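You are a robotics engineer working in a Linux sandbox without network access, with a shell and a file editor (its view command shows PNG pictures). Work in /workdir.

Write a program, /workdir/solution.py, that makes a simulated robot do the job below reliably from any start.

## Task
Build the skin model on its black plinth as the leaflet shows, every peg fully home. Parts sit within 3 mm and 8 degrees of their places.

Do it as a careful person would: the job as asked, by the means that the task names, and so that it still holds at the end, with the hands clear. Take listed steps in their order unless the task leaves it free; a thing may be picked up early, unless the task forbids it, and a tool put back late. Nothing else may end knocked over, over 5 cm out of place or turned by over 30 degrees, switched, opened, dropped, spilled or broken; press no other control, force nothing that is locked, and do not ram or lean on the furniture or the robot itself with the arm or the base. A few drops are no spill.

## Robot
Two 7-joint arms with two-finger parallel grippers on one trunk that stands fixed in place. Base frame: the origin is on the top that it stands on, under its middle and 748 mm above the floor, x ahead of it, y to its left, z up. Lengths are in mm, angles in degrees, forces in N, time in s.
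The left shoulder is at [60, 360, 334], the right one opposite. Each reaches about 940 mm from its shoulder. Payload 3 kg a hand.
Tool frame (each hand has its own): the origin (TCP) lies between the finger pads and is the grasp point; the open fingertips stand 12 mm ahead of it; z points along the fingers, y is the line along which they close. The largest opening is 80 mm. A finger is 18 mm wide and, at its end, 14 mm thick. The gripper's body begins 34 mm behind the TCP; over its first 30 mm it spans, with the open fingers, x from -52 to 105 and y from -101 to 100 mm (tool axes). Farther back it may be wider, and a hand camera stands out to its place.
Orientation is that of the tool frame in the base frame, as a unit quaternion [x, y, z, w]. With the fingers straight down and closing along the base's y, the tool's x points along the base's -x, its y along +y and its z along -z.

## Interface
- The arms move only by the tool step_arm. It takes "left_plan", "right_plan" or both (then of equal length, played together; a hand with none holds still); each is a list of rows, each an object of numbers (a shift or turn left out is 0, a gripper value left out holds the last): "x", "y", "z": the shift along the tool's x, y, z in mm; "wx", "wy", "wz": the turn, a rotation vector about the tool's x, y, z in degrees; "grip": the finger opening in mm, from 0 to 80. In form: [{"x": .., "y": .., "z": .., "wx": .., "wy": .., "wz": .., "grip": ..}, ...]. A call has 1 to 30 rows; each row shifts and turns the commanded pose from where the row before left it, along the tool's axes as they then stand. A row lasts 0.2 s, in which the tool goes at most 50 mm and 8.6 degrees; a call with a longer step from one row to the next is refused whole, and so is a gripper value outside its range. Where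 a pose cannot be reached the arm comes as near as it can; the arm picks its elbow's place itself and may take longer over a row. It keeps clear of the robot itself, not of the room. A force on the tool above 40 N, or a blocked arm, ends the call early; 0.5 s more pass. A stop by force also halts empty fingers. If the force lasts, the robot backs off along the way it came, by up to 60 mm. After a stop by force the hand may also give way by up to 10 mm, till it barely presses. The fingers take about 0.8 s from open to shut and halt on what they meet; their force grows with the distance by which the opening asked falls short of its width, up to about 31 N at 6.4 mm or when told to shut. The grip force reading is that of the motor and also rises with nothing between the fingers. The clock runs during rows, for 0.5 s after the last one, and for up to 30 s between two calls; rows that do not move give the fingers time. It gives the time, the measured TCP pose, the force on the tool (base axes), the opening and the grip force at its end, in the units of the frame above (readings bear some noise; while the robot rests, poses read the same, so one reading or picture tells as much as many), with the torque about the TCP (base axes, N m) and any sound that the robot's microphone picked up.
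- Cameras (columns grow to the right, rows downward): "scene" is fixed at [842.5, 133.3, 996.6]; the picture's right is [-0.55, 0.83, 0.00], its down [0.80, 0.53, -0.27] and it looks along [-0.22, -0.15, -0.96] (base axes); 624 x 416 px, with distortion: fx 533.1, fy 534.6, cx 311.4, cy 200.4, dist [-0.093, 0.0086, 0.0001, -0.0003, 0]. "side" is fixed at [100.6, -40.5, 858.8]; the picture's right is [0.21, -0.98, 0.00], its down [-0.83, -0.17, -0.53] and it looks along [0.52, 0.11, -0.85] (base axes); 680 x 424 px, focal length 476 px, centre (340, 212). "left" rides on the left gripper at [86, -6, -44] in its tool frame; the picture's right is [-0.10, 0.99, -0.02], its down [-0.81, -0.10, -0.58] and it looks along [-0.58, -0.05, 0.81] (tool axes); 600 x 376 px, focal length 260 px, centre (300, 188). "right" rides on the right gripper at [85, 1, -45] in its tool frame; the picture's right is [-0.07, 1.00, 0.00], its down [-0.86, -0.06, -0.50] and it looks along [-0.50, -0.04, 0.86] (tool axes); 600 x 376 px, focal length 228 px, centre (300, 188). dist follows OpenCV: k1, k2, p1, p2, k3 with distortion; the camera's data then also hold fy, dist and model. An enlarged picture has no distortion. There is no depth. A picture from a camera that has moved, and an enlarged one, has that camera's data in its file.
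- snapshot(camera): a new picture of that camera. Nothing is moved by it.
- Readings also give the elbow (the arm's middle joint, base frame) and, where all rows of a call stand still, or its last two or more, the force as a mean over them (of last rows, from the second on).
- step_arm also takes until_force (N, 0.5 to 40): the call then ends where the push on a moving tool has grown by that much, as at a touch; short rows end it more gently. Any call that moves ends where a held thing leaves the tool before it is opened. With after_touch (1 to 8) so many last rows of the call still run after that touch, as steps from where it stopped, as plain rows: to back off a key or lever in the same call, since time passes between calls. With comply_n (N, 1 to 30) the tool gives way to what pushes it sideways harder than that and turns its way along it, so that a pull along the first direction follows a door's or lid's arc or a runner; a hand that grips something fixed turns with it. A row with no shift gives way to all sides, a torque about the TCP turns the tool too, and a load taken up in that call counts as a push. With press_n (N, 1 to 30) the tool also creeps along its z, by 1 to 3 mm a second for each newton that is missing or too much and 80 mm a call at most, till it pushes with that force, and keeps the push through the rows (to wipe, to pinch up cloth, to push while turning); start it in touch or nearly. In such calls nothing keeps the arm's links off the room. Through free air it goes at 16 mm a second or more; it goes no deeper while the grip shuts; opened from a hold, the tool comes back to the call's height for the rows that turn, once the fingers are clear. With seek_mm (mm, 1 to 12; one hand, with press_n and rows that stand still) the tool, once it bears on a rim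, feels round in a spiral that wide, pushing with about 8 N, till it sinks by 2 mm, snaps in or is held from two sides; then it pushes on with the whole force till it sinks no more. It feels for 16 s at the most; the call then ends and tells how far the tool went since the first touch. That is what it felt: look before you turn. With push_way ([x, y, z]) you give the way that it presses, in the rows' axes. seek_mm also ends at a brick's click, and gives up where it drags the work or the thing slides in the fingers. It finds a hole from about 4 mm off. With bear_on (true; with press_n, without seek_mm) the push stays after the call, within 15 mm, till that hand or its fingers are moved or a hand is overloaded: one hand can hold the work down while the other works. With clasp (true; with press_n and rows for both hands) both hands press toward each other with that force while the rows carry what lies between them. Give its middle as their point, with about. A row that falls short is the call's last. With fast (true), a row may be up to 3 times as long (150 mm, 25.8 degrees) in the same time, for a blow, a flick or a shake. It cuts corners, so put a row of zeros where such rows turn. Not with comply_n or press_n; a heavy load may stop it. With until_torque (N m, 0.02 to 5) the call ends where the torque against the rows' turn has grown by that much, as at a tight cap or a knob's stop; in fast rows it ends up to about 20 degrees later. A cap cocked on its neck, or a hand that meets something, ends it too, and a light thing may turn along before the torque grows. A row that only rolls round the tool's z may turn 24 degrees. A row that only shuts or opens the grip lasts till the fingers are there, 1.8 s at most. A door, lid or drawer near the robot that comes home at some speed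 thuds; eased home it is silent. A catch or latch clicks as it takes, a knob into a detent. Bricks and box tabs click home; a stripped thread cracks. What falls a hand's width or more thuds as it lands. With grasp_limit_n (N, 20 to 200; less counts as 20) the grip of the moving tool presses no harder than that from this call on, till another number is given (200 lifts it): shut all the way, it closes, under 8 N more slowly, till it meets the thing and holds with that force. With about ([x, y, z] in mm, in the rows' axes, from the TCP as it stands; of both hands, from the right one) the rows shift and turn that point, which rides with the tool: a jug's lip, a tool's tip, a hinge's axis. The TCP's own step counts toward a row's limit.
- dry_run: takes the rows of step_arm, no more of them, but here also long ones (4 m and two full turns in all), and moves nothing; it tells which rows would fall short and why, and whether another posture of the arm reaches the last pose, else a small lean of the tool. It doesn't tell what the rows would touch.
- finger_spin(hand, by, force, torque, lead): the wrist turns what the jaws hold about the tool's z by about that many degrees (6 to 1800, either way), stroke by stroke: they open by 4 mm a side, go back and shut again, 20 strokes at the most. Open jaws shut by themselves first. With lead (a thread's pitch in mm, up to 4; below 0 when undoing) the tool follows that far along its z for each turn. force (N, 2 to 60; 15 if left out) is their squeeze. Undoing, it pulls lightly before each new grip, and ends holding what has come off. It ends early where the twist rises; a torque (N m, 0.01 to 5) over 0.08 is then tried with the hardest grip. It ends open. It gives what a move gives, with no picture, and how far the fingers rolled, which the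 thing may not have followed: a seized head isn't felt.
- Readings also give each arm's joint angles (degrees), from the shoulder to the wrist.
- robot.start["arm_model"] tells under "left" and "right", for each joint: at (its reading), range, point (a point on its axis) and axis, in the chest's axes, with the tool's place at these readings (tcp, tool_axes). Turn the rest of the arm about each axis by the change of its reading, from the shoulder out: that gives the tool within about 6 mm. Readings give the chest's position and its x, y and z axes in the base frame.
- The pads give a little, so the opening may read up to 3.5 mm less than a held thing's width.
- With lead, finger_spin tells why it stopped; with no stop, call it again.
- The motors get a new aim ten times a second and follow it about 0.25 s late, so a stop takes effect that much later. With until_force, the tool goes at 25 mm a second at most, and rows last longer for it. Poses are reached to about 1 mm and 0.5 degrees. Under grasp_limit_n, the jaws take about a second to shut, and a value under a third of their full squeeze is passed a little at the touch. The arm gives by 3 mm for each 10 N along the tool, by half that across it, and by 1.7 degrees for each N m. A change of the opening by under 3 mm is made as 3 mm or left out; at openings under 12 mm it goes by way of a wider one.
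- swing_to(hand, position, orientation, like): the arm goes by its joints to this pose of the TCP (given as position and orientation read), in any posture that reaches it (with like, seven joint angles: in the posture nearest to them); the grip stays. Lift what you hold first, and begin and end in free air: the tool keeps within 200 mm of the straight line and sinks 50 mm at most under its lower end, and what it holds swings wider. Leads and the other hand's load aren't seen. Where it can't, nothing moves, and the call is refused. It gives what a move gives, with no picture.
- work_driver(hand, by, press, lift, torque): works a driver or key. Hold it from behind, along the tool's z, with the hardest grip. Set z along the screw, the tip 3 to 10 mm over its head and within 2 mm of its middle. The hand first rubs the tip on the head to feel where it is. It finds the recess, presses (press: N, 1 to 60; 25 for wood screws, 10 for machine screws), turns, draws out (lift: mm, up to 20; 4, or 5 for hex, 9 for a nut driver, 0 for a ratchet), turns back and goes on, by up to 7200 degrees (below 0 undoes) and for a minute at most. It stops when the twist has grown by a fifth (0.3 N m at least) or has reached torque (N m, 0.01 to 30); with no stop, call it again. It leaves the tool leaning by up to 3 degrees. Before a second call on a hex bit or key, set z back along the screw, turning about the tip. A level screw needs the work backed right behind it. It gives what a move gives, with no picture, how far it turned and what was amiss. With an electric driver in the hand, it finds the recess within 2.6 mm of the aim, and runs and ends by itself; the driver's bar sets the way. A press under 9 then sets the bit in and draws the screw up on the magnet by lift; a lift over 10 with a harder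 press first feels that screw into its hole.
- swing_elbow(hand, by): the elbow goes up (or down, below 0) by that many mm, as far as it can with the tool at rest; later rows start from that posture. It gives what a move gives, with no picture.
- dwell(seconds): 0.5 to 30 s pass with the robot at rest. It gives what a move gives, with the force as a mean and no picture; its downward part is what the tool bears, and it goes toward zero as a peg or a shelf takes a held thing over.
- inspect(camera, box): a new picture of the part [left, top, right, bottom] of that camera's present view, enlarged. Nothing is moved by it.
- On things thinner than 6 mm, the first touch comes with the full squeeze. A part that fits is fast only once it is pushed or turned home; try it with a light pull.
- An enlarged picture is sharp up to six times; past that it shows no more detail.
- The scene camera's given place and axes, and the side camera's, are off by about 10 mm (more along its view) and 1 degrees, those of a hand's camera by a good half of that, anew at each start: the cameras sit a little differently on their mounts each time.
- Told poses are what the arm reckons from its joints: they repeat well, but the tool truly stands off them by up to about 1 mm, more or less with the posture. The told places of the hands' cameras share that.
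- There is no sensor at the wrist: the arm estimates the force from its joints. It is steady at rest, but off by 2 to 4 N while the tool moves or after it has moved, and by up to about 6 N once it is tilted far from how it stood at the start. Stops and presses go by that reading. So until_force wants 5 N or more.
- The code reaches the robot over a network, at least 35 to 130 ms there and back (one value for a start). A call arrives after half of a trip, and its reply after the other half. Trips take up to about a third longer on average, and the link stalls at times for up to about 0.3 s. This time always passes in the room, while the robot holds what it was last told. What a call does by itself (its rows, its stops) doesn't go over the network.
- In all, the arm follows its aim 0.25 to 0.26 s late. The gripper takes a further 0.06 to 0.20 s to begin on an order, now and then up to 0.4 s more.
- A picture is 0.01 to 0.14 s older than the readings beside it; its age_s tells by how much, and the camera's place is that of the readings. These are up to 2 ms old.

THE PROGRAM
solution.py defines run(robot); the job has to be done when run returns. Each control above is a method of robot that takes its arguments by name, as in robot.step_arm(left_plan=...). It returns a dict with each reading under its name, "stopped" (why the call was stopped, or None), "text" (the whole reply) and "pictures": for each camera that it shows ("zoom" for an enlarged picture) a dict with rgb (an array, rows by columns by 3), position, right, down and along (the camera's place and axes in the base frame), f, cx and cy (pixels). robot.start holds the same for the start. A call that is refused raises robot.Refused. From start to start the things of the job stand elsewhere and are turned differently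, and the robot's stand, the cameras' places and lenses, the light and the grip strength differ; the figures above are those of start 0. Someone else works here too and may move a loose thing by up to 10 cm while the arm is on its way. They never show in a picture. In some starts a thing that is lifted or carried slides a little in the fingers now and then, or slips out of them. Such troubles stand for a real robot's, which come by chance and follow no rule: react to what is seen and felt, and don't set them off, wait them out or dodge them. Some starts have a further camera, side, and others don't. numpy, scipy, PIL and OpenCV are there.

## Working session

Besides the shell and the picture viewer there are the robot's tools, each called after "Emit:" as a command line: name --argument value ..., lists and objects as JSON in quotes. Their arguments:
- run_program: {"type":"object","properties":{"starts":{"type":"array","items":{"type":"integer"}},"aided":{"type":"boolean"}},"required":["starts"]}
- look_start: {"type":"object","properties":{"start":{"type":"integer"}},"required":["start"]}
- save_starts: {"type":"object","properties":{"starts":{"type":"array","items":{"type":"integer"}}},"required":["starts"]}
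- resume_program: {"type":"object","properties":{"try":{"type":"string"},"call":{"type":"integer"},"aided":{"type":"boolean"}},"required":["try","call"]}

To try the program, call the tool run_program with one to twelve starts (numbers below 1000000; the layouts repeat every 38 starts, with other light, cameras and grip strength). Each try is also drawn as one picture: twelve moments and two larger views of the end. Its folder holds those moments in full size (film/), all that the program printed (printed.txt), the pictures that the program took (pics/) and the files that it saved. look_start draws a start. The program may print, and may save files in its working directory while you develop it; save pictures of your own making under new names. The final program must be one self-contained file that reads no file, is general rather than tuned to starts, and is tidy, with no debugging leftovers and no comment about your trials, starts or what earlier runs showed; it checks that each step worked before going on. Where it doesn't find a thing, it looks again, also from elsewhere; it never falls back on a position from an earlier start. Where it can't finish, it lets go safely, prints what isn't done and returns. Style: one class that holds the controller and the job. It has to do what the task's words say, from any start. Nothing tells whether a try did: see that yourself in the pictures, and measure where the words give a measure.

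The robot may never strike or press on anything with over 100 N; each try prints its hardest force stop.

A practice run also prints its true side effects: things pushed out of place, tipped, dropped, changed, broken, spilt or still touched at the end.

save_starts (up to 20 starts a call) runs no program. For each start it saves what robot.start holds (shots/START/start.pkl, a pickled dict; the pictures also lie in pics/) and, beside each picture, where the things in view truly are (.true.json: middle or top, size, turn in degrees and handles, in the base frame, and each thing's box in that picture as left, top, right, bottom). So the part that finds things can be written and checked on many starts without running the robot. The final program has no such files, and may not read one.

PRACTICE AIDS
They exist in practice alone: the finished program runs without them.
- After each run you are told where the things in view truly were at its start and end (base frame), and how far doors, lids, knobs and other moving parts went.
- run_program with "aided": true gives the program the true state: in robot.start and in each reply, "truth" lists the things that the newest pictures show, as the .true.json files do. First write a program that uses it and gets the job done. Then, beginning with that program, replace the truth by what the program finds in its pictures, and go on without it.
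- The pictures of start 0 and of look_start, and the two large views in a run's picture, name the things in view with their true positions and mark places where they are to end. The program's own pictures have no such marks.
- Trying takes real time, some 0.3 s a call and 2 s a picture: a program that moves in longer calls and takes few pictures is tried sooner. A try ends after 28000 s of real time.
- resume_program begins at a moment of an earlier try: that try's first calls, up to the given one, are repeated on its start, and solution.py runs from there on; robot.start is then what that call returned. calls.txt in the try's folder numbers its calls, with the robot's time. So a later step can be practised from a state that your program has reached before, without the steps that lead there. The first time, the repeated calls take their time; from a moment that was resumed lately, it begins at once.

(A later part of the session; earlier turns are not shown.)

```bash
cd /workdir && ls && wc -l src/*.py && cat src/10_geometry.py src/20_arm.py src/30_pictures.py src/35_parts.py src/40_class.py
```

```text
__pycache__
a.py
ba.py
bench.py
bshow.py
build.sh
col.py
core.py
d.sh
debug.py
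dev.py
ed.py
mc.py
mkb.py
mont.py
offline.py
par.sh
pics
rect.py
runs
shots
show.py
solution.py
src
start0
t.py
t2.py
t3.py
t4.py
t5.py
t6.py
tr.py
v
w
   236 src/10_geometry.py
    96 src/20_arm.py
   243 src/30_pictures.py
    46 src/35_parts.py
   104 src/40_class.py
   325 src/50_seeing.py
   142 src/60_moving.py
   341 src/70_planning.py
   321 src/80_job.py
  1854 total
"""Builds the skin model on its plinth, in the order that the leaflet gives.

The hand cameras are calibrated on the board.  Every part is found by its colour and outline and
located by fitting its shape to the edges in several pictures.  One hand sets each part while the
other watches.  Lengths are in mm, angles in degrees, poses are 4 x 4 matrices in the base frame.
"""
import contextlib
import itertools
from types import SimpleNamespace as Record

import cv2
import numpy as np
from numpy.linalg import inv as inverse
from scipy import ndimage
from scipy.spatial import ConvexHull
from scipy.spatial.transform import Rotation


# ---------------------------------------------------------------- poses

def frame(position=(0, 0, 0), rotation=np.eye(3)):
    pose = np.eye(4)
    pose[:3, :3], pose[:3, 3] = rotation, position
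    return pose


def turn(axis, degrees):
    axis = np.eye(3)['xyz'.index(axis)] if isinstance(axis, str) else axis
    return frame(rotation=cv2.Rodrigues(axis * np.radians(degrees))[0])


def apply(pose, points):
    return np.asarray(points, float) @ pose[:3, :3].T + pose[:3, 3]


def raised(pose, height):
    return frame((0, 0, height)) @ pose


def unit(vectors):
    return vectors / np.maximum(np.linalg.norm(vectors, axis=-1, keepdims=True), 1e-9)


def rotation_between(a, b):
    """The rotation vector (base axes, radians) that turns pose a into pose b."""
    return Rotation.from_matrix(b[..., :3, :3] @ np.swapaxes(a[..., :3, :3], -1, -2)).as_rotvec()


def separation(a, b):
    """Distance and angle between two poses."""
    return np.linalg.norm(a[:3, 3] - b[:3, 3]), np.degrees(np.linalg.norm(rotation_between(a, b)))


def nudged(pose, step, pivot):
    """The pose shifted by step[:3] and turned about the pivot by the rotation vector step[3:]."""
    rotation = cv2.Rodrigues(np.array(step[3:], float))[0]
    return frame(pivot + step[:3] - rotation @ pivot, rotation) @ pose


def squared(pose, middle, up=(0, 0, 1)):
    """The pose turned about the point `middle` of its own until one of its axes lies along `up`."""
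    local = up @ pose[:3, :3]
    axis = np.eye(3)[abs(local).argmax()] * np.sign(local)
    return pose @ frame(middle, Rotation.align_vectors([local], [axis])[0].as_matrix()) @ frame(-middle)


def fingers_down(yaw, pitch=0):
    return turn('z', yaw) @ turn('y', 180 + pitch)


def between(a, b, pace, long_way=False):
    """Poses after a, up to b, at most `pace` mm and 7 degrees apart.  They turn about the vertical
    either way round, and lean over by the shortest way."""
    x, y, z, w = Rotation.from_rotvec(rotation_between(a, b)).as_quat()
    yaw = np.degrees(2 * np.arctan2(z, w))
    yaw -= np.copysign(360, yaw) * long_way
    shift, lean = b[:3, 3] - a[:3, 3], rotation_between(a, turn('z', -yaw) @ b)
    count = int(max(np.linalg.norm(shift) / pace, np.hypot(yaw, np.degrees(np.linalg.norm(lean))) / 7)) + 1
    return [frame(a[:3, 3] + shift * t, (turn('z', yaw * t) @ turn(lean, np.degrees(t)) @ a)[:3, :3])
            for t in np.arange(1, count + 1) / count]


# ---------------------------------------------------------------- shapes

def box(x, y, z):
    return np.array(list(itertools.product(x, y, z)), float)


def slab(length, width, height, x=0, y=0):
    return box((x - length / 2, x + length / 2), (y - width / 2, y + width / 2), (0, height))


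def circle(x, y, z, radius, count=20):
    angle = np.arange(count) * 2 * np.pi / count
    return np.c_[x + radius * np.cos(angle), y + radius * np.sin(angle), np.full(count, z)]


def lathe(*profile, x=0, y=0):
    """A convex solid of revolution, from (height, radius) pairs."""
    return np.vstack([circle(x, y, z, radius) for z, radius in profile])


def stud(x, y, z):
    return lathe((z - 1, 3.9), (z + 6.3, 3.9), (z + 8, 2.7), x=x, y=y)


def peg(x=0):
    return lathe((0, 2.7), (1.6, 3.85), (13, 3.85), x=x)


def vessel_loop():
    rings = [apply(frame((0, 0, 57.2)) @ turn('y', -a), circle(10, 0, 0, 3.5)) for a in range(0, 181, 30)]
    bar = [lathe((12, 0.6), (12.45, 1.35), (13.2, 1.8), (16.8, 1.8), (17.55, 1.35), (18, 0.6), x=x, y=y)
           for x in (-14.2, 14.2) for y in (-4.2, 4.2)]
    return ([peg(-10), peg(10), np.vstack(bar)] + [lathe((17, 3.5), (57.2, 3.5), x=x) for x in (-10, 10)]
            + [np.vstack(pair) for pair in zip(rings, rings[1:])])


def depth_outside(shape, points):
    """How far the points (in the shape's own frame) lie outside it, at the least."""
    heights = points @ shape.planes[:, :3].T + shape.planes[:, 3]
    return np.maximum.reduceat(heights, shape.starts, axis=-1).min(-1)


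def solid(pieces, spacing, holes=()):
    """A shape made of convex pieces.  Each row of `edges` is a point on an edge, the edge's
    direction and the normals of the two faces that meet there; hole mouths count as edges."""
    planes, edges = [], []
    for corners in pieces:
        hull = ConvexHull(corners)
        planes.append(np.unique(hull.equations.round(5), axis=0))
        for i, neighbours in enumerate(hull.neighbors):
            for k, j in enumerate(neighbours):
                left, right = hull.equations[i, :3], hull.equations[j, :3]
                if j > i and left @ right < 0.9999:
                    a, b = corners[np.delete(hull.simplices[i], k)]
                    count = max(1, round(np.linalg.norm(b - a) / spacing))
                    points = a + np.outer((np.arange(count) + 0.5) / count, b - a)
                    edges.append(np.c_[points, np.tile(np.r_[unit(b - a), left, right], (count, 1))])
    for hole in holes:
        rim, up = circle(*hole), np.array([0, 0, 1 if hole[2] else -1])
        edges.append(np.c_[rim, unit(np.cross(up, rim - hole[:3])), np.tile(up, (len(rim), 2))])
    edges, corners = np.vstack(edges).reshape(-1, 4, 3), np.vstack(pieces)
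    low, high = corners.min(0), corners.max(0)
    shape = Record(edges=edges, planes=np.vstack(planes), low=low, high=high, size=high - low,
                   starts=np.cumsum([0] + [len(p) for p in planes[:-1]]), middle=(low + high) / 2,
                   radius=np.linalg.norm(high - low) / 2, corners=corners[ConvexHull(corners).vertices])
    points, _, left, right = edges.transpose(1, 0, 2)
    seam = np.minimum(*(depth_outside(shape, points + side * (left - right)) for side in (0.3, -0.3))) < -0.1
    shape.edges, skin = edges[~seam], np.vstack([corners, points])
    shape.skin = skin[np.unique((skin / 3).round(), axis=0, return_index=True)[1]]
    cloud = np.random.default_rng(0).uniform(low - 7, high + 7, (12000, 3))
    depth = np.concatenate([depth_outside(shape, some) for some in np.split(cloud, 12)])
    shape.inner, shape.halo = cloud[abs(depth + 3.2) < 2][:90], cloud[abs(depth - 5.5) < 1.5][:90]
    return shape


def scaled(shape, scale):
    copy = Record(**{key: value * scale for key, value in vars(shape).items()})
    copy.starts, copy.planes = shape.starts, shape.planes * [1, 1, 1, scale]
    copy.edges = shape.edges * [[scale], [1], [1], [1]]
    return copy


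def height_range(bodies):
    """The lowest and the highest point of a list of (shape, pose)."""
    heights = np.concatenate([apply(pose, shape.corners)[:, 2] for shape, pose in bodies])
    return heights.min(), heights.max()


def clearance(these, those, enough=30):
    """The least distance between two lists of (shape, pose); it is not followed beyond `enough`."""
    def balls(bodies):
        return np.reshape([[*apply(pose, shape.middle), shape.radius] for shape, pose in bodies], (-1, 4))

    least, a, b = enough, balls(these)[:, None], balls(those)
    gaps = np.linalg.norm((a - b)[..., :3], axis=2) - (a + b)[..., 3]
    for i, j in np.argwhere(gaps < enough):
        for (shape, pose), (other, place) in (these[i], those[j]), (those[j], these[i]):
            points = apply(inverse(pose) @ place, other.skin)
            points = points[(abs(points - shape.middle) < shape.size / 2 + max(least, 0)).all(1)]
            if len(points):
                least = min(least, depth_outside(shape, points).min())
    return least


def crossing(shape, points, rays, margin):
    """How far along the rays from the points each piece of the shape, grown by the margin, begins and ends."""
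    slopes = rays @ shape.planes[:, :3].T + 1e-12
    hits = (margin - shape.planes[:, 3] - points @ shape.planes[:, :3].T) / slopes
    return (np.maximum.reduceat(np.where(slopes < 0, hits, 0), shape.starts, axis=1),
            np.minimum.reduceat(np.where(slopes > 0, hits, np.inf), shape.starts, axis=1))


def screened(shape, pose, points, eye, margin):
    """Which of the points the shape, grown by the margin, hides from the eye."""
    hidden = np.zeros(len(points), bool)
    points, eye = apply(inverse(pose), points), apply(inverse(pose), eye)
    rays, lengths = unit(eye - points), np.linalg.norm(eye - points, axis=1) - 30
    sides = (np.array([shape.low - 2 - margin, shape.high + 2 + margin])[:, None] - points) / (rays + 1e-12)
    near = np.maximum(sides.min(0).max(1), 0) < np.minimum(sides.max(0).min(1), lengths)
    if near.any():
        enter, leave = crossing(shape, points[near], rays[near], margin)
        hidden[near] = (enter < np.minimum(leave, lengths[near, None])).any(1)
    return hidden


# The kit at its nominal size.  x runs along the model, its front is at -y, z is up from each foot.
HOLDERS = [(180, 10, 14), (240, 10, 14), (300, 10, 14), (200, -70, 14), (280, -70, 14), (200, 90, 36)]
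NERVE_OUTLINE = np.array([(17, 3), (23, 3), (29.5, 3), (32, 4.7), (35.5, 6.5), (39.5, 7.8), (43.5, 8.3), (48, 7.9),
                          (53, 6.3), (56.5, 4.3), (59, 1.5)])
SHAPES = {
    'board': solid([slab(660, 300, -8)], 12),
    'holders': solid([slab(44, 26, z, x, y) for x, y, z in HOLDERS] + [lathe((0, 5), (6, 5), (7, 4), x=280, y=90)], 5,
                     [(x, 10, 14, 4.3) for x in (180, 240, 300)] + [(200, 90, 36, 3.2)]
                     + [(x, -70, 14, 4.3) for x in (190, 210, 270, 290)]),
    'plinth': solid([slab(270, 90, 18), stud(-85, 12, 18), stud(60, 12, 18)], 6),
    'fat': solid([slab(240, 58, 28), stud(-90, 15, 28), stud(50, 15, 28)], 4,
                 [(x, -14, 28, 4.2) for x in (-105, -85, -55, -35, 8, 55, 98)] + [(x, 12, 0, 4.2) for x in (-85, 60)]),
    'dermis': solid([slab(240, 28, 60), stud(-60, 0, 60), stud(95, 0, 60)], 4, [(x, 0, 0, 4.2) for x in (-90, 50)]),
    'epidermis': solid([slab(240, 28, 16), stud(-100, 0, 16), stud(-10, 0, 16)], 4,
                       [(x, 0, 0, 4.2) for x in (-60, 95)]),
    'horny': solid([slab(160, 28, 12), lathe((11, 9), (14.5, 9), (16.3, 5.5), (17, 1), x=55)], 4,
                   [(x, 0, 0, 4.2) for x in (-60, 30)]),
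    'vein': solid(vessel_loop(), 2),
    'nerve': solid([peg(), lathe((12, 7), (15, 7)), lathe((14, 3), (31, 3)), lathe(*NERVE_OUTLINE[2:])], 2),
    'sweat': solid([peg(), lathe((12, 7), (15, 7)), lathe((14, 3), (83.8, 3)),
                    lathe((16, 5.5), (20, 8.3), (25, 10), (29, 10.2), (34, 9), (38, 7.3), (40, 5))], 2),
    'follicle': solid([peg(), lathe((12, 6), (17, 10), (20, 10.9), (24, 11.4), (35, 8.4)), lathe((34, 8.4), (48, 8.3)),
                       lathe((47, 6), (77, 6), (78, 5.2))], 2, [(0, 0, 78, 3.9)]),
    'oil': solid([lathe((0, 11.7), (1, 12.5), (13, 12.5), (14, 11.7))], 2, [(0, 0, 14, 6.4)]),
    'hair': solid([lathe((0, 1.5), (1.5, 2.5), (80, 2.5), (95, 1.2))], 2),
}
SHAPES['artery'] = SHAPES['vein']
LEAFLET = solid([np.vstack([box((-195, 0), (-220, 220), (0,)), box((-195, -150), (-220, 220), (266,))])], 8)
TABLE = solid([slab(3000, 3000, -60)], 3000)


# ---------------------------------------------------------------- the robot's build

HANDS = ('left', 'right')
OTHER = {'left': 'right', 'right': 'left'}
SIDE = {'left': 1, 'right': -1}

# In the tool frame: body, box on its back, camera and its stalk, flange, last link and its button.
PALM = solid([np.vstack([box((-20, 20), (-103, 103), (-34,)), box((-24, 24), (-103, 103), (-110,)),
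                         box((-32, 32), (-25, 25), (-94, -110))]),
              box((-53, -20), (-18, 18), (-43, -82)),
              np.array([(x, y, z) for x, z in ((68, -58), (97, -41), (116, -68), (88, -90)) for y in (-22, 22)]),
              np.vstack([box((25,), (-12, 12), (-84, -102)), box((85,), (-12, 12), (-62, -82))]),
              circle(0, 0, 0, 47, 10).repeat(2, 0) + [(0, 0, -108), (0, 0, -175)] * 10,
              box((-30, 30), (-100, 100), (-110, -155))], 15)
FINGER = solid([np.vstack([box((-9, 9), (0, 14.5), (-7, 9)), box((-6.5, 6.5), (0, 14.5), (12,))]),
                np.vstack([box((-9, 9), (7, 15.5), (-4,)), box((-10.5, 10.5), (11, 26.5), (-21, -34))])], 6)
FOREARM, WRIST = slice(-10, None), slice(-7, None)      # stretches of what limb() gives
KNUCKLE = solid([np.vstack([circle(0, 0, z, radius, 8) for z, radius in ((-66, 30), (-28, 70), (28, 70), (66, 30))])], 25)
HUB = scaled(KNUCKLE, 0.64)


def gripper(tool, gap):
    """The gripper as (shape, pose) pairs."""
    return [(PALM, tool)] + [(FINGER, tool @ turn('z', a) @ frame((0, gap / 2, 0))) for a in (0, 180)]


def read_arm(model, chest):
    axes = unit(np.array(model['axis'], float) @ chest[:3, :3].T)
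    cross = np.array([np.cross(np.eye(3), axis) for axis in axes])
    limits = np.array(model['range'], float)
    return Record(at=np.array(model['at'], float), axes=axes, points=apply(chest, model['point']), cross=cross,
                  low=limits[:, 0], high=limits[:, 1],
                  tool=chest @ frame(model['tcp'], Rotation.from_matrix(np.array(model['tool_axes']).T).as_matrix()))


def forward(arm, joints):
    """For rows of joint angles: the tool's poses, and each joint's axis and a point on it."""
    angles = np.radians(np.atleast_2d(joints) - arm.at)[:, :, None, None]
    links = np.tile(np.eye(4), (len(angles), 7, 1, 1))
    links[..., :3, :3] += np.sin(angles) * arm.cross + (1 - np.cos(angles)) * (arm.cross @ arm.cross)
    links[..., :3, 3] = arm.points - np.einsum('njab,jb->nja', links[..., :3, :3], arm.points)
    for j in range(1, 7):
        links[:, j] = links[:, j - 1] @ links[:, j]
    return (links[:, 6] @ arm.tool, np.einsum('njab,jb->nja', links[..., :3, :3], arm.axes),
            np.einsum('njab,jb->nja', links[..., :3, :3], arm.points) + links[..., :3, 3])


def reach(arm, poses, joints, rounds=40, ease=0.25):
    """Joint angles for the poses, searched from the given ones, and how many degrees they keep
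    from the limits (-1 where the pose isn't reached).  `ease` draws the elbow up."""
    poses, joints = np.array(poses), np.array(joints, float)
< truncated lines 336-509 >
...np.clip(np.log(50 * peak / tones[:, 3:-3, 0] + 1e-6) / 2.5, 0, 1.5) * (peak >= before) * (peak > after)
    colour = sample(colour_mask(view, name), lines) / 255 if name in COLOURS else np.zeros(lines.shape[:2])
    colour_ends = np.clip(colour[:, :-6] + colour[:, 1:-5] - colour[:, 5:-1] - colour[:, 6:], -0.3, 1.5)
    merit = strength * (0.6 + colour_ends * rim[:, None])
    best = np.arange(len(points)), (merit * np.exp(-0.9 * (steps[3:-3] / count) ** 2)).argmax(1)
    fraction = np.clip(0.5 * (after - before)[best] / np.maximum((2 * peak - before - after)[best], 1e-6), -0.5, 0.5)
    return Record(points=points, across=across, rim=rim, pixel=pixel, offset=(best[1] - count + fraction) * stride,
                  strength=np.minimum(strength[best] * 2, 1), stride=stride,
                  profile=np.pad(np.sqrt(merit), ((0, 0), (PROFILE - count + 1,) * 2)))


def effect(match, axes):
    """How far each matched edge moves across itself for a shift along, or a turn about, the axes."""
    return np.c_[match.across @ axes[:3, :3], np.cross(match.points - axes[:3, 3], match.across) @ axes[:3, :3]]


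def outline_match(views, profile, places, axis):
    """How well the views show a turned shape's outline, given as (height, radius) pairs, at each place."""
    total, count = np.zeros(len(places)), np.full(len(places), 1.5)
    height, radius = np.float32(profile[1:] + profile[:-1]).T / 2
    rise, swell = np.float32(profile[1:] - profile[:-1]).T
    for view in views:
        pixels, _, seen = project(view, places)
        seen[seen] = gripper_mask(view)[tuple(pixels[seen, ::-1].astype(int).T)]
        for chunk in np.array_split(np.flatnonzero(seen), seen.sum() // 5000 + 1) if seen.any() else ():
            side = np.cross(axis, unit(places[chunk] - view.pose[:3, 3]))
            centre, up, out = (np.complex64(project(view, places[chunk] + way)[0] @ [[1], [1j]]) for way in (0, axis, unit(side)))
            flanks = []
            for way in (out - centre, centre - out):
                spots, run = centre + height * (up - centre) + radius * way, rise * (up - centre) + swell * way
                edges = sample(grain(view), np.dstack([spots.real, spots.imag])).view(np.complex64)[..., 0]
                flanks.append(-(edges * np.exp(-2j * np.angle(run))).real)
            weight = np.linalg.norm(side, axis=1)
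            total[chunk] += weight * (np.minimum(*flanks) + sum(flanks)).mean(1) / 3
            count[chunk] += weight
    return total / count


def gripper_mask(view):
    """1 where the view is free of both grippers."""
    if 'free' not in view.masks:
        grid = np.stack(np.meshgrid(*(np.arange(2, n, 4) for n in view.size)), -1)
        rays = unit(np.dstack([(grid - view.centre) / view.f, np.ones(grid.shape[:2])])).reshape(-1, 3)
        hidden = sum(screened(shape, pose, apply(view.pose, 330 * rays), view.pose[:3, 3], 3) for shape, pose in view.screens)
        view.masks['free'] = cv2.resize(np.uint8(hidden == 0).reshape(grid.shape[:2]), tuple(view.size))
    return view.masks['free']


# The space over the table in which things are sought, as a grid indexed by z, y, x.
CELL, GRID_ORIGIN, GRID_SIZE = 2.5, np.array([200, -680, -20]), (256, 544)


def grid_points(cells, height):
    return np.c_[np.asarray(cells)[:, ::-1] * CELL + GRID_ORIGIN[:2], np.full(len(cells), height)]


def look_up(grid, points):
    """The values of a grid over the table at these points."""
    x, y = np.moveaxis(np.clip((points - GRID_ORIGIN)[..., :2] / CELL + 0.5, 0, np.subtract(GRID_SIZE, 1)).astype(int), -1, 0)
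    return grid[y, x]


def skyline(bodies, margin):
    """For each cell, the height of the (shape, pose) pairs there, all grown by the margin."""
    heights = np.full(GRID_SIZE[::-1], -99.0)
    spots = grid_points(np.argwhere(heights), -99)
    for shape, pose in bodies:
        near = np.flatnonzero(np.hypot(*(spots - apply(pose, shape.middle)).T[:2]) < shape.radius + 2 * margin)
        enter, leave = crossing(shape, apply(inverse(pose), spots[near]), pose[2, :3], margin)
        heights.flat[near] = np.maximum(heights.flat[near], np.where(enter < leave, leave, 0).max(1) - 99)
    return heights


def grid_to_pixels(view, height):
    camera = np.array([[view.f, 0, view.centre[0]], [0, view.f, view.centre[1]], [0, 0, 1]]) @ inverse(view.pose)[:3]
    return camera @ [[CELL, 0, GRID_ORIGIN[0]], [0, CELL, GRID_ORIGIN[1]], [0, 0, height], [0, 0, 1]]


def agreement(views, name, heights, table=None):
    """For each cell at these heights, the share of the views that show the colour there.  Where
    the floor has that colour too, the views count only as far as the given table reaches."""
    votes = np.zeros((len(heights), GRID_SIZE[1], GRID_SIZE[0], 2), np.uint16)
    for view in views:
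        layers = np.dstack([colour_mask(view, name) * gripper_mask(view), 255 * gripper_mask(view)])
        rows = np.arange(view.size[1])
        layers[view.pose[2, 2] + view.pose[2, 1] * (rows - view.centre[1]) / view.f > -0.3] = 0
        if table is not None:
            floor = cv2.warpPerspective(np.uint8(table), grid_to_pixels(view, 0), tuple(view.size)) == 0
            coloured, all_floor = layers[floor].sum(0)
            layers[floor] *= coloured < 0.12 * all_floor
        for level, height in zip(votes, heights):
            level += cv2.warpPerspective(layers, grid_to_pixels(view, height), GRID_SIZE, flags=cv2.INTER_LINEAR | cv2.WARP_INVERSE_MAP)
    return np.divide(votes[..., 0], np.maximum(votes[..., 1], 600), dtype=np.float32)


def triangulated_features(views):
    """Places of the printed details that show in two views."""
    finder, places = cv2.SIFT_create(900, contrastThreshold=0.025), [np.zeros((0, 3))]
    features = []
    for view in views:
        spots, looks = finder.detectAndCompute(cv2.cvtColor(view.rgb, cv2.COLOR_RGB2GRAY), None)
        if len(spots) > 2:
            pixels = np.array([spot.pt for spot in spots])
            rays = np.c_[(pixels - view.centre) / view.f, np.ones(len(spots))] @ view.pose[:3, :3].T
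            features.append((view.pose[:3, 3], unit(rays), looks))
    for (eye_a, rays_a, looks_a), (eye_b, rays_b, looks_b) in itertools.combinations(features, 2):
        pairs = [m for m, n in cv2.BFMatcher().knnMatch(looks_a, looks_b, k=2) if m.distance < 0.75 * n.distance]
        a, b = rays_a[[m.queryIdx for m in pairs]], rays_b[[m.trainIdx for m in pairs]]
        normal, base = np.cross(a, b), eye_b - eye_a
        good = (np.linalg.norm(normal, axis=1) > 0.15) & (np.abs(unit(normal) @ base) < 1.5)
        distance = (np.cross(base, b[good]) * normal[good]).sum(1) / (normal[good] ** 2).sum(1)
        places.append(eye_a + a[good] * distance[:, None])
    return np.vstack(places)


# ---------------------------------------------------------------- what the leaflet shows

# Each part has a seat on its host, into which it sinks by `entry`.  `twins` are the turns that leave
# it the same, `flips` those that nearly do, `rests` the ways it can lie and `spares` the holders that
# take it.  A hold is the fingers' turn about the part, their place along and up it, and its width there.
UPRIGHT = np.eye(4)


def layer(title, host, seat, height, width, hold, by_stud=()):
    places = (0, -18, 18, -36, 36, -50, 50) + (-70, 70) * (height < 20)
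    return Record(title=title, host=host, seat=seat, entry=8, height=height, round=False, twins=[UPRIGHT],
                  flips=[UPRIGHT] + [turn(axis, 180) for axis in 'xyz'], rests=[UPRIGHT, turn('x', 90)], spares=[],
                  holds=[(roll, x, hold, width) for x in places for roll in (0, 180)] + list(by_stud))


def vessel(title, x):
    return Record(title=title, host='fat', seat=(x, -14, 16), entry=12, height=71, round=False,
                  twins=[UPRIGHT, turn('z', 180)], flips=[UPRIGHT, turn('x', 180)], spares=HOLDERS[3:5],
                  rests=[UPRIGHT, turn('x', 93), turn('y', 93)], holds=[(0, 0, 64, 7), (90, 0, 54, 27)])


def spindle(title, host, seat, entry, height, hold, width, spares, flips=()):
    return Record(title=title, host=host, seat=seat, entry=entry, height=height, round=True,
                  twins=[turn('z', angle) for angle in range(0, 360, 15)], flips=[UPRIGHT, *flips],
                  rests=[UPRIGHT, turn('x', 92)], spares=spares, holds=[(0, 0, hold, width)])


PARTS = {
    'fat': layer('fat layer', 'plinth', (0, 0, 18), 28, 58, 21),
    'vein': vessel('vein loop', -45),
    'artery': vessel('artery loop', -95),
    'nerve': spindle('nerve ending', 'fat', (98, -14, 16), 12, 59, 45, 16.5, HOLDERS[:3]),
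    'sweat': spindle('sweat gland', 'fat', (55, -14, 16), 12, 84, 72, 6, HOLDERS[:3]),
    'follicle': spindle('hair follicle', 'fat', (8, -14, 16), 12, 78, 68, 12, HOLDERS[:3], [turn('x', 180)]),
    'oil': spindle('oil gland', 'follicle', (0, 0, 48), 30, 14, 15, 25, []),
    'hair': spindle('hair shaft', 'follicle', (0, 0, 48), 30, 95, 72, 5, HOLDERS[5:],
                    [frame((0, 0, z)) @ turn('x', angle) for z in range(-30, 31, 10) for angle in (0, 180)]),
    'dermis': layer('dermis block', 'fat', (0, 15, 28), 60, 28, 58),
    'epidermis': layer('epidermis layer', 'dermis', (0, 0, 60), 16, 28, 16,
                       [(roll, -10, 29.5, 7.8) for roll in range(0, 360, 15)]),
    'horny': layer('horny layer', 'epidermis', (-40, 0, 16), 12, 28, 14.5),
}
LAYERS = ('fat', 'dermis', 'epidermis', 'horny')
SEARCH_ORDER = ('dermis', 'fat', 'epidermis', 'horny', 'vein', 'artery', 'sweat', 'follicle', 'oil', 'hair', 'nerve')


# ---------------------------------------------------------------- the job

SWING_HEIGHT = 250      # over the table, for the lowest point of a hand that swings
CARRY_ROOM = {name: 20 if name in LAYERS else 14 for name in PARTS}     # kept between a load and all else
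HANDOVER_ROOM = 70      # from which a hand reaches for what the other holds
PITCHES = (0, 12, -12, 25, -25, 45, -45, -52, -60, 62, 70, -75, 78, 90, -90)
ROUNDS = 10             # of looking over the table and building on
PARKING = {hand: frame((400, 540 * SIDE[hand], 330)) @ fingers_down(0) for hand in HANDS}
# The left camera's places when it surveys the table, with the hand's yaw and pitch; the right mirrors them.
SURVEY = [((430, 380, 320), 0, 18), ((570, 400, 300), 10, 40), ((520, 570, 330), -90, -5), ((710, 380, 320), -150, 8),
          ((720, 130, 320), -170, 10), ((540, 150, 340), -90, 25), ((360, 130, 350), 0, -20), ((520, 60, 320), 45, 5)]


class Setback(Exception):
    """A step did not go as planned."""


class SkinModelBuilder:
    def __init__(self, robot):
        self.robot = robot
        self.state = dict(robot.start)
        self.rng = np.random.default_rng(0)
        chest = frame(self.state['chest position'], np.array(self.state['chest axes']).T)
        self.arms = {hand: read_arm(robot.start['arm_model'][hand], chest) for hand in HANDS}
        self.parked = {hand: gripper(PARKING[hand], 80) + limb(arm, postures(arm, [PARKING[hand]])[0])
                       for hand, arm in self.arms.items()}
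        self.cameras, self.cast = {}, {}    # enlarged pictures have a colour cast of their own
        for hand in HANDS:
            plain = robot.snapshot(camera=hand)['pictures'][hand]
            self.cameras[hand] = read_camera(plain)
            (left, top), (right, bottom) = (self.cameras[hand].size * [[1], [7]] // 8).tolist()
            enlarged = robot.inspect(camera=hand, box=[left, top, right, bottom])['pictures']['zoom']
            self.cast[hand] = np.mean(enlarged['rgb'], (0, 1)) / np.mean(plain['rgb'][top:bottom, left:right], (0, 1))
        self.mounts = {hand: inverse(self.tool(hand)) @ self.cameras[hand].pose for hand in HANDS}
        self.mount_error = {hand: np.eye(4) for hand in HANDS}
        self.white = {hand: np.full(3, 140.0) for hand in HANDS}
        self.scale, self.shapes = 1.0, dict(SHAPES, leaflet=LEAFLET, table=TABLE)
        self.poses = {}
        self.table = self.bare = None       # which grid cells lie on the table, and which of them are free
        self.failures = []                  # the hands' stations in steps that went wrong
        self.load = None                    # the part being held: its name, the hand and its pose in the tool

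    def tool(self, hand):
        return frame(self.state[hand + '_position'], Rotation.from_quat(self.state[hand + '_orientation']).as_matrix())

    def gap(self, hand):
        return self.state[hand + '_finger_gap']

    def joints(self, hand):
        return np.array(self.state[hand + '_joint angles'], float)

    def body(self, hand):
        return gripper(self.tool(hand), self.gap(hand)) + limb(self.arms[hand], self.joints(hand))[FOREARM]

    def thing(self, name):
        return [(self.shapes[name], self.poses[name])]

    def things(self, *but):
        return [(self.shapes[name], pose) for name, pose in self.poses.items() if name not in but]

    def without(self, name):
        return {other: pose for other, pose in self.poses.items() if other != name}

    def middle(self, name):
        return apply(self.poses[name], self.shapes[name].middle)

    def table_height(self):
        return self.poses['table'][2, 3]

    def inland(self):
        """For each grid cell, how far it lies from the table's edge."""
        return ndimage.distance_transform_edt(self.table) * CELL

    def open_ground(self, name):
        """For each grid cell, how much room the other things would leave round a part there."""
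        heights = np.maximum(skyline(self.things(name), 0), skyline(self.thing('leaflet'), 60))
        return ndimage.distance_transform_edt(heights < self.table_height() + 10) * CELL

    def seat(self, name):
        part = PARTS[name]
        return Record(host=part.host, pose=frame(np.multiply(part.seat, self.scale)), entry=part.entry * self.scale)

    def holder_seats(self, name):
        return [Record(host='holders', pose=frame(np.multiply((x, y, 2), self.scale)), entry=(z - 2) * self.scale)
                for x, y, z in PARTS[name].spares[::-1]]

    def open_seats(self, name):
        return [seat for seat in [self.seat(name), *self.holder_seats(name)] if self.is_built(seat.host)]

    def is_seated(self, name, seat, slack=1.8):
        offset = inverse(self.poses[seat.host] @ seat.pose) @ self.poses[name]
        corners = self.shapes[name].corners
        sole = apply(offset, corners[corners[:, 2] < 0.1])
        straight = PARTS[name].round or min(separation(twin, offset)[1] for twin in PARTS[name].twins) < 6
        return straight and offset[2, 2] > 0.993 and np.hypot(*offset[:2, 3]) < 4.5 and sole[:, 2].max() < slack

    def is_built(self, name):
        """Whether a part is home in the model; true as well for all that is no part."""
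        return name not in PARTS or name in self.poses and self.is_built(PARTS[name].host) and self.is_seated(name, self.seat(name))

    def unbuilt(self):
        return [name for name in PARTS if not self.is_built(name)]
```

```bash
cd /workdir && cat src/50_seeing.py
```

```text
    # ------------------------------------------------------------ measuring in pictures

    def camera_at(self, hand, tool):
        """The hand's camera as it stands with the tool at this pose."""
        return Record(**dict(vars(self.cameras[hand]), pose=tool @ self.mounts[hand] @ self.mount_error[hand]))

    def look(self, hand, points=None):
        """Takes a picture: the whole view, or the part of it that shows these points."""
        if points is None:
            return self.as_view(hand, self.robot.snapshot(camera=hand)['pictures'][hand])
        camera = self.camera_at(hand, self.tool(hand))
        pixels = np.clip(project(camera, points)[0], 0, camera.size)
        half = camera.size / 2 * np.clip(((np.ptp(pixels, axis=0) + 20) / camera.size).max(), 1 / 6, 1)
        centre = np.clip((pixels.min(0) + pixels.max(0)) / 2, half, camera.size - half)
        corners = np.r_[centre - half, centre + half].round().astype(int).tolist()
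        return self.as_view(hand, self.robot.inspect(camera=hand, box=corners)['pictures']['zoom'], self.cast[hand])

    def as_view(self, hand, picture, cast=1):
        view = read_camera(picture)
        view.pose = view.pose @ self.mount_error[hand]
        view.hand, view.rgb = hand, np.ascontiguousarray(picture['rgb'], np.uint8)
        view.screens = gripper(self.tool(hand), self.gap(hand)) + self.body(OTHER[hand])
        develop(view, self.white[hand] * cast)
        return view

    def rescale(self, scale):
        self.scale = scale
        self.shapes.update({name: scaled(shape, scale) for name, shape in SHAPES.items()})

    def edges_of(self, view, name, span):
        return match_edges(view, name, self.shapes[name], self.poses[name], self.things(name, 'board', 'table'), span)

    def fit(self, views, loose, spans, fixed=(), shake=0.01, calibrate=False):
        """Moves things so that their edges meet those in the views, seeking ever less widely.

        `loose` gives each thing's uncertainty: (mm, degrees), or six values and the frame that they
        hold in.  `fixed` things only steady the views, each of which may be off by `shake` mm.
        With `calibrate`, the cameras' mounts and the kit's scale are fitted as well.
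        """
        spreads, axes = [], {}
        for name, spread in loose.items():
            own_frame = np.ndim(spread[1]) == 2
            axes[name] = spread[1] if own_frame else frame(self.middle(name))
            spreads.append(spread[0] if own_frame else np.repeat(spread, 3))
        spreads += [np.repeat([shake, shake / 6], 3)] * len(views)
        spreads += [np.repeat([8, 1] if calibrate else [1e-4, 1e-5], 3)] * 2
        spreads = (np.array(spreads) * np.repeat([1, np.pi / 180], 3)).ravel()
        spreads = np.r_[spreads, [0.3] * 2 * len(views), 0.05 if calibrate else 1e-7]
        slots = {key: slice(6 * i, 6 * i + 6) for i, key in enumerate([*loose, *range(len(views)), *HANDS])}
        moved = np.zeros(len(spreads))

        for span in spans:
            rows, matches = [], []
            for (i, view), name in itertools.product(enumerate(views), [*loose, *fixed]):
                match = self.edges_of(view, name, span if name in loose else min(span, 3))
                if match is not None:
                    row = np.zeros((len(match.points), len(spreads)))
                    if name in loose:
                        row[:, slots[name]] = effect(match, axes[name])
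                        row[:, -2 * i - 2] = match.rim      # its size in a picture says little of its distance
                        row[:, -2 * i - 3] = ((match.points - self.middle(name)) * match.across).sum(1) * 2 / self.shapes[name].radius
                    row[:, slots[i]] = row[:, slots[view.hand]] = -effect(match, view.pose)
                    row[:, -1] = ((match.points - self.poses[name][:3, 3]) * match.across).sum(1)
                    rows.append(row * spreads)
                    matches.append((match.offset, match.strength, np.hypot(0.15, 0.4 * match.pixel)))
            if not rows:
                return
            rows, (offset, strength, noise) = np.vstack(rows), np.hstack(matches)
            noise, step = np.hypot(noise, span / 5), np.zeros(len(spreads))
            for slack in (3, 2, 1.3, 1.3):
                weight = 0.25 * strength / noise ** 2 / (1 + ((offset - rows @ step) / (slack * noise)) ** 2) ** 2
                step = np.linalg.solve((rows.T * weight) @ rows + np.eye(len(step)), rows.T @ (weight * offset) - moved)
            moved += step
            change = {key: nudged(np.eye(4), (step * spreads)[slot], np.zeros(3)) for key, slot in slots.items()}
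            for name in loose:
                self.poses[name] = axes[name] @ change[name] @ inverse(axes[name]) @ self.poses[name]
            for i, view in enumerate(views):
                view.pose = view.pose @ change[view.hand] @ change[i]
            if calibrate:
                self.mount_error = {hand: self.mount_error[hand] @ change[hand] for hand in HANDS}
                self.rescale(self.scale * (1 + step[-1] * spreads[-1]))

    def snap(self, views, name, spread, axes, span):
        """Moves a part to wherever within `span` mm its edges meet the most of those in the views.
        `spread` is its uncertainty along and about the given axes."""
        matches = [match for match in (self.edges_of(view, name, span) for view in views) if match]
        if not matches:
            return
        spread = np.array(spread) * np.repeat([1, np.pi / 180], 3)
        effects = np.vstack([effect(match, axes) * spread / match.stride[:, None] for match in matches])
        some = self.rng.permutation(len(effects))[:900]
        effects, profiles = effects[some], np.vstack([match.profile for match in matches])[some]
        stride, results = np.median(np.concatenate([match.stride for match in matches])), []
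        for start in range(4):
            step = self.rng.normal(size=6) * 0.5 * bool(start)
            for blur in (span / 5, span / 10, 0.6):
                table = ndimage.gaussian_filter1d(profiles, max(blur / stride, 0.8), axis=1, mode='constant')
                for way in np.vstack([np.eye(6), unit(self.rng.normal(size=(8, 6)) ** 3), np.eye(6)]):
                    steps = step + np.outer(np.r_[0, self.rng.normal(size=12) / 6, self.rng.uniform(-2, 2, 24)], way)
                    columns = np.clip(steps @ effects.T + PROFILE + 1.5, 0, 2 * PROFILE + 2).astype(int)
                    merits = table[np.arange(len(table)), columns].sum(1) * (1 - 0.004 * (steps ** 2).sum(1))
                    step = steps[merits.argmax()]
            results.append((merits.max(), step))
        step = max(results, key=lambda result: result[0])[1] * spread
        self.poses[name] = axes @ nudged(np.eye(4), step, np.zeros(3)) @ inverse(axes) @ self.poses[name]

    def evidence(self, views, name):
        """How many of a thing's edge points the views should show, the share of them that they do
        show, and the share of its surface that has its colour."""
        found, coloured = [[]], [[]]
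        for view in views:
            match = self.edges_of(view, name, 1.5)
            if match is not None:
                found.append(match.strength * np.exp(-(match.offset / np.hypot(0.6, 0.7 * match.pixel)) ** 4))
                inner = apply(self.poses[name], self.shapes[name].inner)
                inner = inner[in_sight(view, inner, self.things(name, 'board', 'table'))]
                if len(inner) and name in COLOURS:
                    coloured.append(sample(colour_mask(view, name), project(view, inner)[0]) / 255)
        found, coloured = np.concatenate(found), np.concatenate(coloured)
        return Record(count=len(found), edges=found.sum() / (len(found) + 3), colour=coloured.sum() / (len(coloured) + 1))

    # ------------------------------------------------------------ finding things

    def find_board(self, views):
        """Balances the colours on the table, finds board and plinth and calibrates on them."""
        bare = box(np.arange(350, 650, 15), np.r_[-600:-380:15, 390:610:15], (0,))
        for hand in HANDS:
            own = [view for view in views if view.hand == hand]
            shades = [sample(view.rgb, project(view, bare)[0])[in_sight(view, bare, [])] for view in own]
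            self.white[hand] = np.median(np.vstack(shades), axis=0)
            for view in own:
                develop(view, self.white[hand])
        blue = ndimage.binary_opening(agreement(views, 'board', [3])[0] > 0.45, iterations=2)
        labels, count = ndimage.label(ndimage.binary_dilation(blue, iterations=12))
        if not count:
            raise Setback('the board is not to be seen')
        blue &= labels == np.bincount(labels[blue]).argmax()
        centre, size, yaw = cv2.minAreaRect(grid_points(np.argwhere(blue), 0)[:, :2].astype(np.float32))
        self.rescale(np.clip(max(size) / 660, 0.88, 1.1))
        board = frame((*centre, 3)) @ turn('z', (yaw + 90 * (size[0] < size[1])) % 180)
        self.poses.update(board=board)
        self.fit(views, {'board': ((20, 20, 10, 0.3, 0.3, 3), board)}, (20, 14, 10, 7), calibrate=True)
        board = self.poses['board']
        self.poses.update(holders=board, plinth=board @ frame((0, -40 * self.scale, 0)))
        self.calibrate(views, ('board', 'holders', 'plinth'), (9, 7, 5, 3, 2, 1))
        if min(self.evidence(views, name).edges for name in ('holders', 'plinth')) < 0.4:
            raise Setback('the plinth is not to be seen')

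    def calibrate(self, views, names, spans):
        level = ((5, 5, 5, 0.1, 0.1, 2), self.poses['plinth'])
        loose = {name: level if name in ('board', 'holders', 'plinth') else (3, 3) for name in names}
        self.fit(views, loose, spans, calibrate=True)
        self.poses['table'] = frame((0, 0, self.poses['plinth'][2, 3] + self.shapes['board'].low[2]))

    def follow_board(self, views):
        """Locates board and plinth anew, as both may slide; what is built goes with the plinth."""
        riders = {name: inverse(self.poses['plinth']) @ self.poses[name] for name in PARTS if self.is_built(name)}
        loose = {name: ((7, 7, 0.05, 0.01, 0.01, 2), frame(self.middle(name))) for name in ('board', 'holders', 'plinth')}
        for name, (spread, axes) in loose.items():
            self.snap(views, name, spread, axes, 14)
        self.fit(views, loose, (2, 1), shake=0.6)
        self.poses.update({name: self.poses['plinth'] @ pose for name, pose in riders.items()})

    def find_leaflet(self, views):
        """Finds the leaflet, which leans behind the board, so as to keep clear of it."""
        points = triangulated_features(views) - (0, 0, self.table_height())
        behind = apply(inverse(self.poses['board']), points)[:, 1] > 130
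        points = points[behind & (points[:, 0] > 40) & (abs(points[:, 2] - 140) < 125) & (abs(points[:, 1]) < 450)]
        best = (20, None)
        for yaw in np.arange(-35, 35, 0.5):
            x, y, z = apply(turn('z', -yaw), points).T
            foot = x + z * 150 / 266
            on_sheet = abs(foot - np.median(foot)) < 3 if len(foot) else foot
            if on_sheet.sum() > best[0]:
                place = np.median(foot[on_sheet]), np.percentile(y[on_sheet], (0.5, 99.5)).mean(), self.table_height()
                best = on_sheet.sum(), turn('z', yaw) @ frame(place)
        if best[1] is None:
            raise Setback('the leaflet is not to be seen')
        self.poses['leaflet'] = best[1]

    def map_table(self, views):
        """Marks the table's extent, and the cells on it that are bare."""
        bare = sum(agreement(views, name, [self.table_height() + 3])[0] for name in ('table', 'board')) > 0.55
        labels, _ = ndimage.label(ndimage.binary_closing(ndimage.binary_opening(bare, iterations=3), iterations=5))
        cells = np.argwhere(labels == np.bincount(labels[labels > 0]).argmax())[:, ::-1].astype(np.int32)
        self.table = cv2.fillConvexPoly(np.zeros(bare.shape, np.uint8), cv2.convexHull(cells), 1) > 0
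        self.bare = self.table & ndimage.binary_closing(bare, iterations=1)

    def colour_volume(self, views, name):
        """Where over the table the views agree on the part's colour, outside all known things."""
        heights = np.arange(GRID_ORIGIN[2], 125, CELL)
        volume = agreement(views, name, heights, self.table)
        volume *= volume * ndimage.binary_dilation(self.table, iterations=4)
        for level, height in zip(volume, heights):
            cells = np.argwhere(level > 0.12)
            points = grid_points(cells, height)
            for other, pose in self.without(name).items():
                shape, local = self.shapes[other], apply(inverse(pose), points)
                margin = {'leaflet': 6, 'board': 0, 'table': -1}.get(other, 1.5)
                near = np.flatnonzero(((local > shape.low - 6) & (local < shape.high + 6)).all(1))
                level[tuple(cells[near[depth_outside(shape, local[near]) < margin]].T)] = 0
        return volume

    def guess_by_colour(self, volume, shape, rest):
        """Merits, middles and rotations near `rest` with which the shape would fill the coloured space."""
        probes = np.vstack([shape.inner, shape.halo]) - shape.middle
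        signs = np.r_[np.full(len(shape.inner), 1 / len(shape.inner)), np.full(len(shape.halo), -1 / len(shape.halo))]

        def climb(guess, shift, lean, spin):
            steps = self.rng.normal(size=(70, 6)) * np.r_[shift, shift, shift / 2, np.radians([lean, lean, spin])]
            steps[:, :3] += np.outer(self.rng.normal(size=70) * shift * shape.radius / 30, guess[2][:, shape.size.argmax()])
            steps[0] = 0
            places, rotations = guess[1] + steps[:, :3], Rotation.from_rotvec(steps[:, 3:]).as_matrix() @ guess[2]
            points = probes @ np.swapaxes(rotations, 1, 2) + places[:, None]
            fill = ndimage.map_coordinates(volume, ((points - GRID_ORIGIN) / CELL).T[::-1], order=1).T @ signs
            return fill.max(), places[fill.argmax()], rotations[fill.argmax()]

        *sides, height = np.ptp(apply(rest, shape.corners), axis=0) / CELL
        mass = ndimage.uniform_filter(volume ** 2, (int(height), *[int(max(sides) / 2) + 2] * 2), mode='constant')
        heap = ndimage.gaussian_filter(mass.max(0), max(sides) / 5)
        peaks = np.argwhere((heap == ndimage.maximum_filter(heap, 9)) & (heap > max(0.02 * heap.max(), 1e-4)))
        for y, x in sorted(peaks, key=lambda cell: -heap[tuple(cell)])[:10]:
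            level = np.average(np.arange(len(volume)), weights=mass[:, y, x] ** 2 + 1e-12)
            place = np.array([x, y, level]) * CELL + GRID_ORIGIN
            starts = [climb((0, place, (turn('z', yaw) @ rest)[:3, :3]), max(sides) / 6 + 2, 3, 8) for yaw in range(0, 360, 20)]
            for guess in sorted(starts, key=lambda g: -g[0])[:3]:
                for size in (6, 5, 4, 4, 3, 3, 2, 2, 1.5, 1):
                    guess = climb(guess, size, *[min(size * 70 / shape.radius, 10)] * 2)
                yield guess

    def guess_by_outline(self, views, volume, rest):
        """The same for the nerve ending, whose colour hardly differs from the table's."""
        bulb = NERVE_OUTLINE[NERVE_OUTLINE[:, 1].argmax(), 0] * self.scale
        lying, heights = rest[2, 2] < 0.5, np.arange(len(volume)) * CELL + GRID_ORIGIN[2]
        places = np.vstack([grid_points(np.argwhere(level > 0.5), height) for level, height in zip(volume, heights)
                            if abs(height - self.table_height() - (17 if lying else 50)) < 19])
        for yaw in range(0, 360, 15 if lying else 360):
            rotation = (turn('z', yaw) @ rest)[:3, :3]
            some = places[self.rng.random(len(places)) < (0.4 if lying else 1)]
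            merits = outline_match(views, NERVE_OUTLINE * self.scale - (bulb, 0), some, rotation[:, 2])
            for i in np.argsort(-merits)[:20 if lying else 300]:
                yield merits[i], some[i] + rotation @ (self.shapes['nerve'].middle - (0, 0, bulb)), rotation

    def likely_poses(self, views, name):
        """Distinct poses that a part may have: those in the holes that take it, then a few for each way it can rest."""
        yield [self.poses[seat.host] @ seat.pose for seat in self.open_seats(name)]
        shape, volume = self.shapes[name], self.colour_volume(views, name)
        for rest in PARTS[name].rests:
            guesses = self.guess_by_outline(views, volume, rest) if name == 'nerve' else self.guess_by_colour(volume, shape, rest)
            guesses, poses = sorted(guesses, key=lambda guess: -guess[0]), []
            for merit, place, rotation in guesses:
                pose = frame(place, rotation) @ frame(-shape.middle)
                apart = (depth_outside(shape, apply(inverse(other) @ pose, shape.corners)).max() for other in poses)
                if merit > 0.4 * guesses[0][0] and len(poses) < 8 and min(apart, default=99) > 3 + shape.radius / 8:
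                    poses.append(pose)
            yield poses

    def credibility(self, views, name, colourless=0.35):
        """How well the views bear out a part's pose, from 0 to 1; `colourless` is the most that edges alone earn."""
        seen = self.evidence(views, name)
        return seen.edges * min(1, seen.colour + colourless) * min(1, seen.count / 80)

    def trails_on(self, views, name):
        """How clearly a part's colour goes on past its ends, as that of a lead would, from 0 to 1."""
        shape, offsets = self.shapes[name], [np.arange(-6, 7, 1.5)] * 3
        offsets[shape.size.argmax()] = np.array([-1, 1]) * (shape.size.max() / 2 + 12)
        points = apply(self.poses[name], shape.middle + box(*offsets))
        seen = [in_sight(view, points, self.things()) for view in views]
        coloured = [sample(colour_mask(view, name), project(view, points)[0]) / 255 for view in views]
        return (np.multiply(seen, coloured).sum(0) / (np.sum(seen, axis=0) + 0.5)).max() ** 2

    def could_rest(self, name):
        """Whether a part's pose lets it lie on something, without sinking in or standing on its tip."""
        pose, others = self.poses[name], self.things(name, 'leaflet')
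        inner = apply(pose, self.shapes[name].inner)
        buried = sum(depth_outside(other, apply(inverse(place), inner)) < -1.5 for other, place in others)
        on_tip = pose[2, 2] < -0.9 and bool(PARTS[name].spares)
        sunk = np.mean(buried > 0) > 0.6 or height_range(self.thing(name))[0] < self.table_height() - 4
        return clearance(self.thing(name), others) < 4 and not sunk and not on_tip

    def pin_down(self, views, name):
        """Fits a part whose pose is known only roughly."""
        shape, size = self.shapes[name], self.shapes[name].size
        spread = np.r_[2 + size / 14, np.minimum(700 / np.sqrt(size @ size - size ** 2), 14)]
        for span in (spread[:3].max() + 3, 6):
            self.snap(views, name, spread, self.poses[name] @ frame(shape.middle), span)
        self.fit(views, {name: (3, 5)}, (2, 1.5, 1))

    def turn_right_way(self, views, name):
        """Of the poses that give a part nearly the same outline, takes the one whose details show."""
        centre, found = frame((0, 0, PARTS[name].height * self.scale / 2)), self.poses[name]
        options = []
        for flip in [None] + PARTS[name].flips:
            if flip is not None:
                self.poses[name] = squared(found, centre[:3, 3]) @ centre @ flip @ inverse(centre)
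                self.pin_down(views, name)
            seen = self.evidence(views, name)
            options.append((self.could_rest(name), (seen.edges - 0.45) * seen.count, self.poses[name]))
        self.poses[name] = max(options, key=lambda option: option[:2])[2]

    def detect(self, views, name):
        """Seeks a part anywhere in the views; tells whether it was found."""
        best = (0.4, None)
        for guesses in self.likely_poses(views, name):
            fitted = []
            for guess in guesses:
                self.poses[name] = guess
                self.pin_down(views, name)
                fitted.append((self.credibility(views, name), self.poses[name]))
            for merit, pose in sorted(fitted, key=lambda option: -option[0])[:3]:
                if merit > max(0.25, best[0] - 0.2):
                    self.poses[name] = pose
                    pegged = any(self.is_seated(name, seat, 6) for seat in self.open_seats(name))
                    if not pegged:
                        self.turn_right_way(views, name)
                    merit = self.credibility(views, name) * (1.15 if pegged else 1 - 0.5 * self.trails_on(views, name))
                    option = merit * self.could_rest(name), self.poses[name]
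                    best = max(best, option, key=lambda option: option[0])
            if best[0] > 0.7:
                break
        self.poses.pop(name, None)
        if best[1] is not None:
            self.poses[name] = best[1]
        return name in self.poses
```

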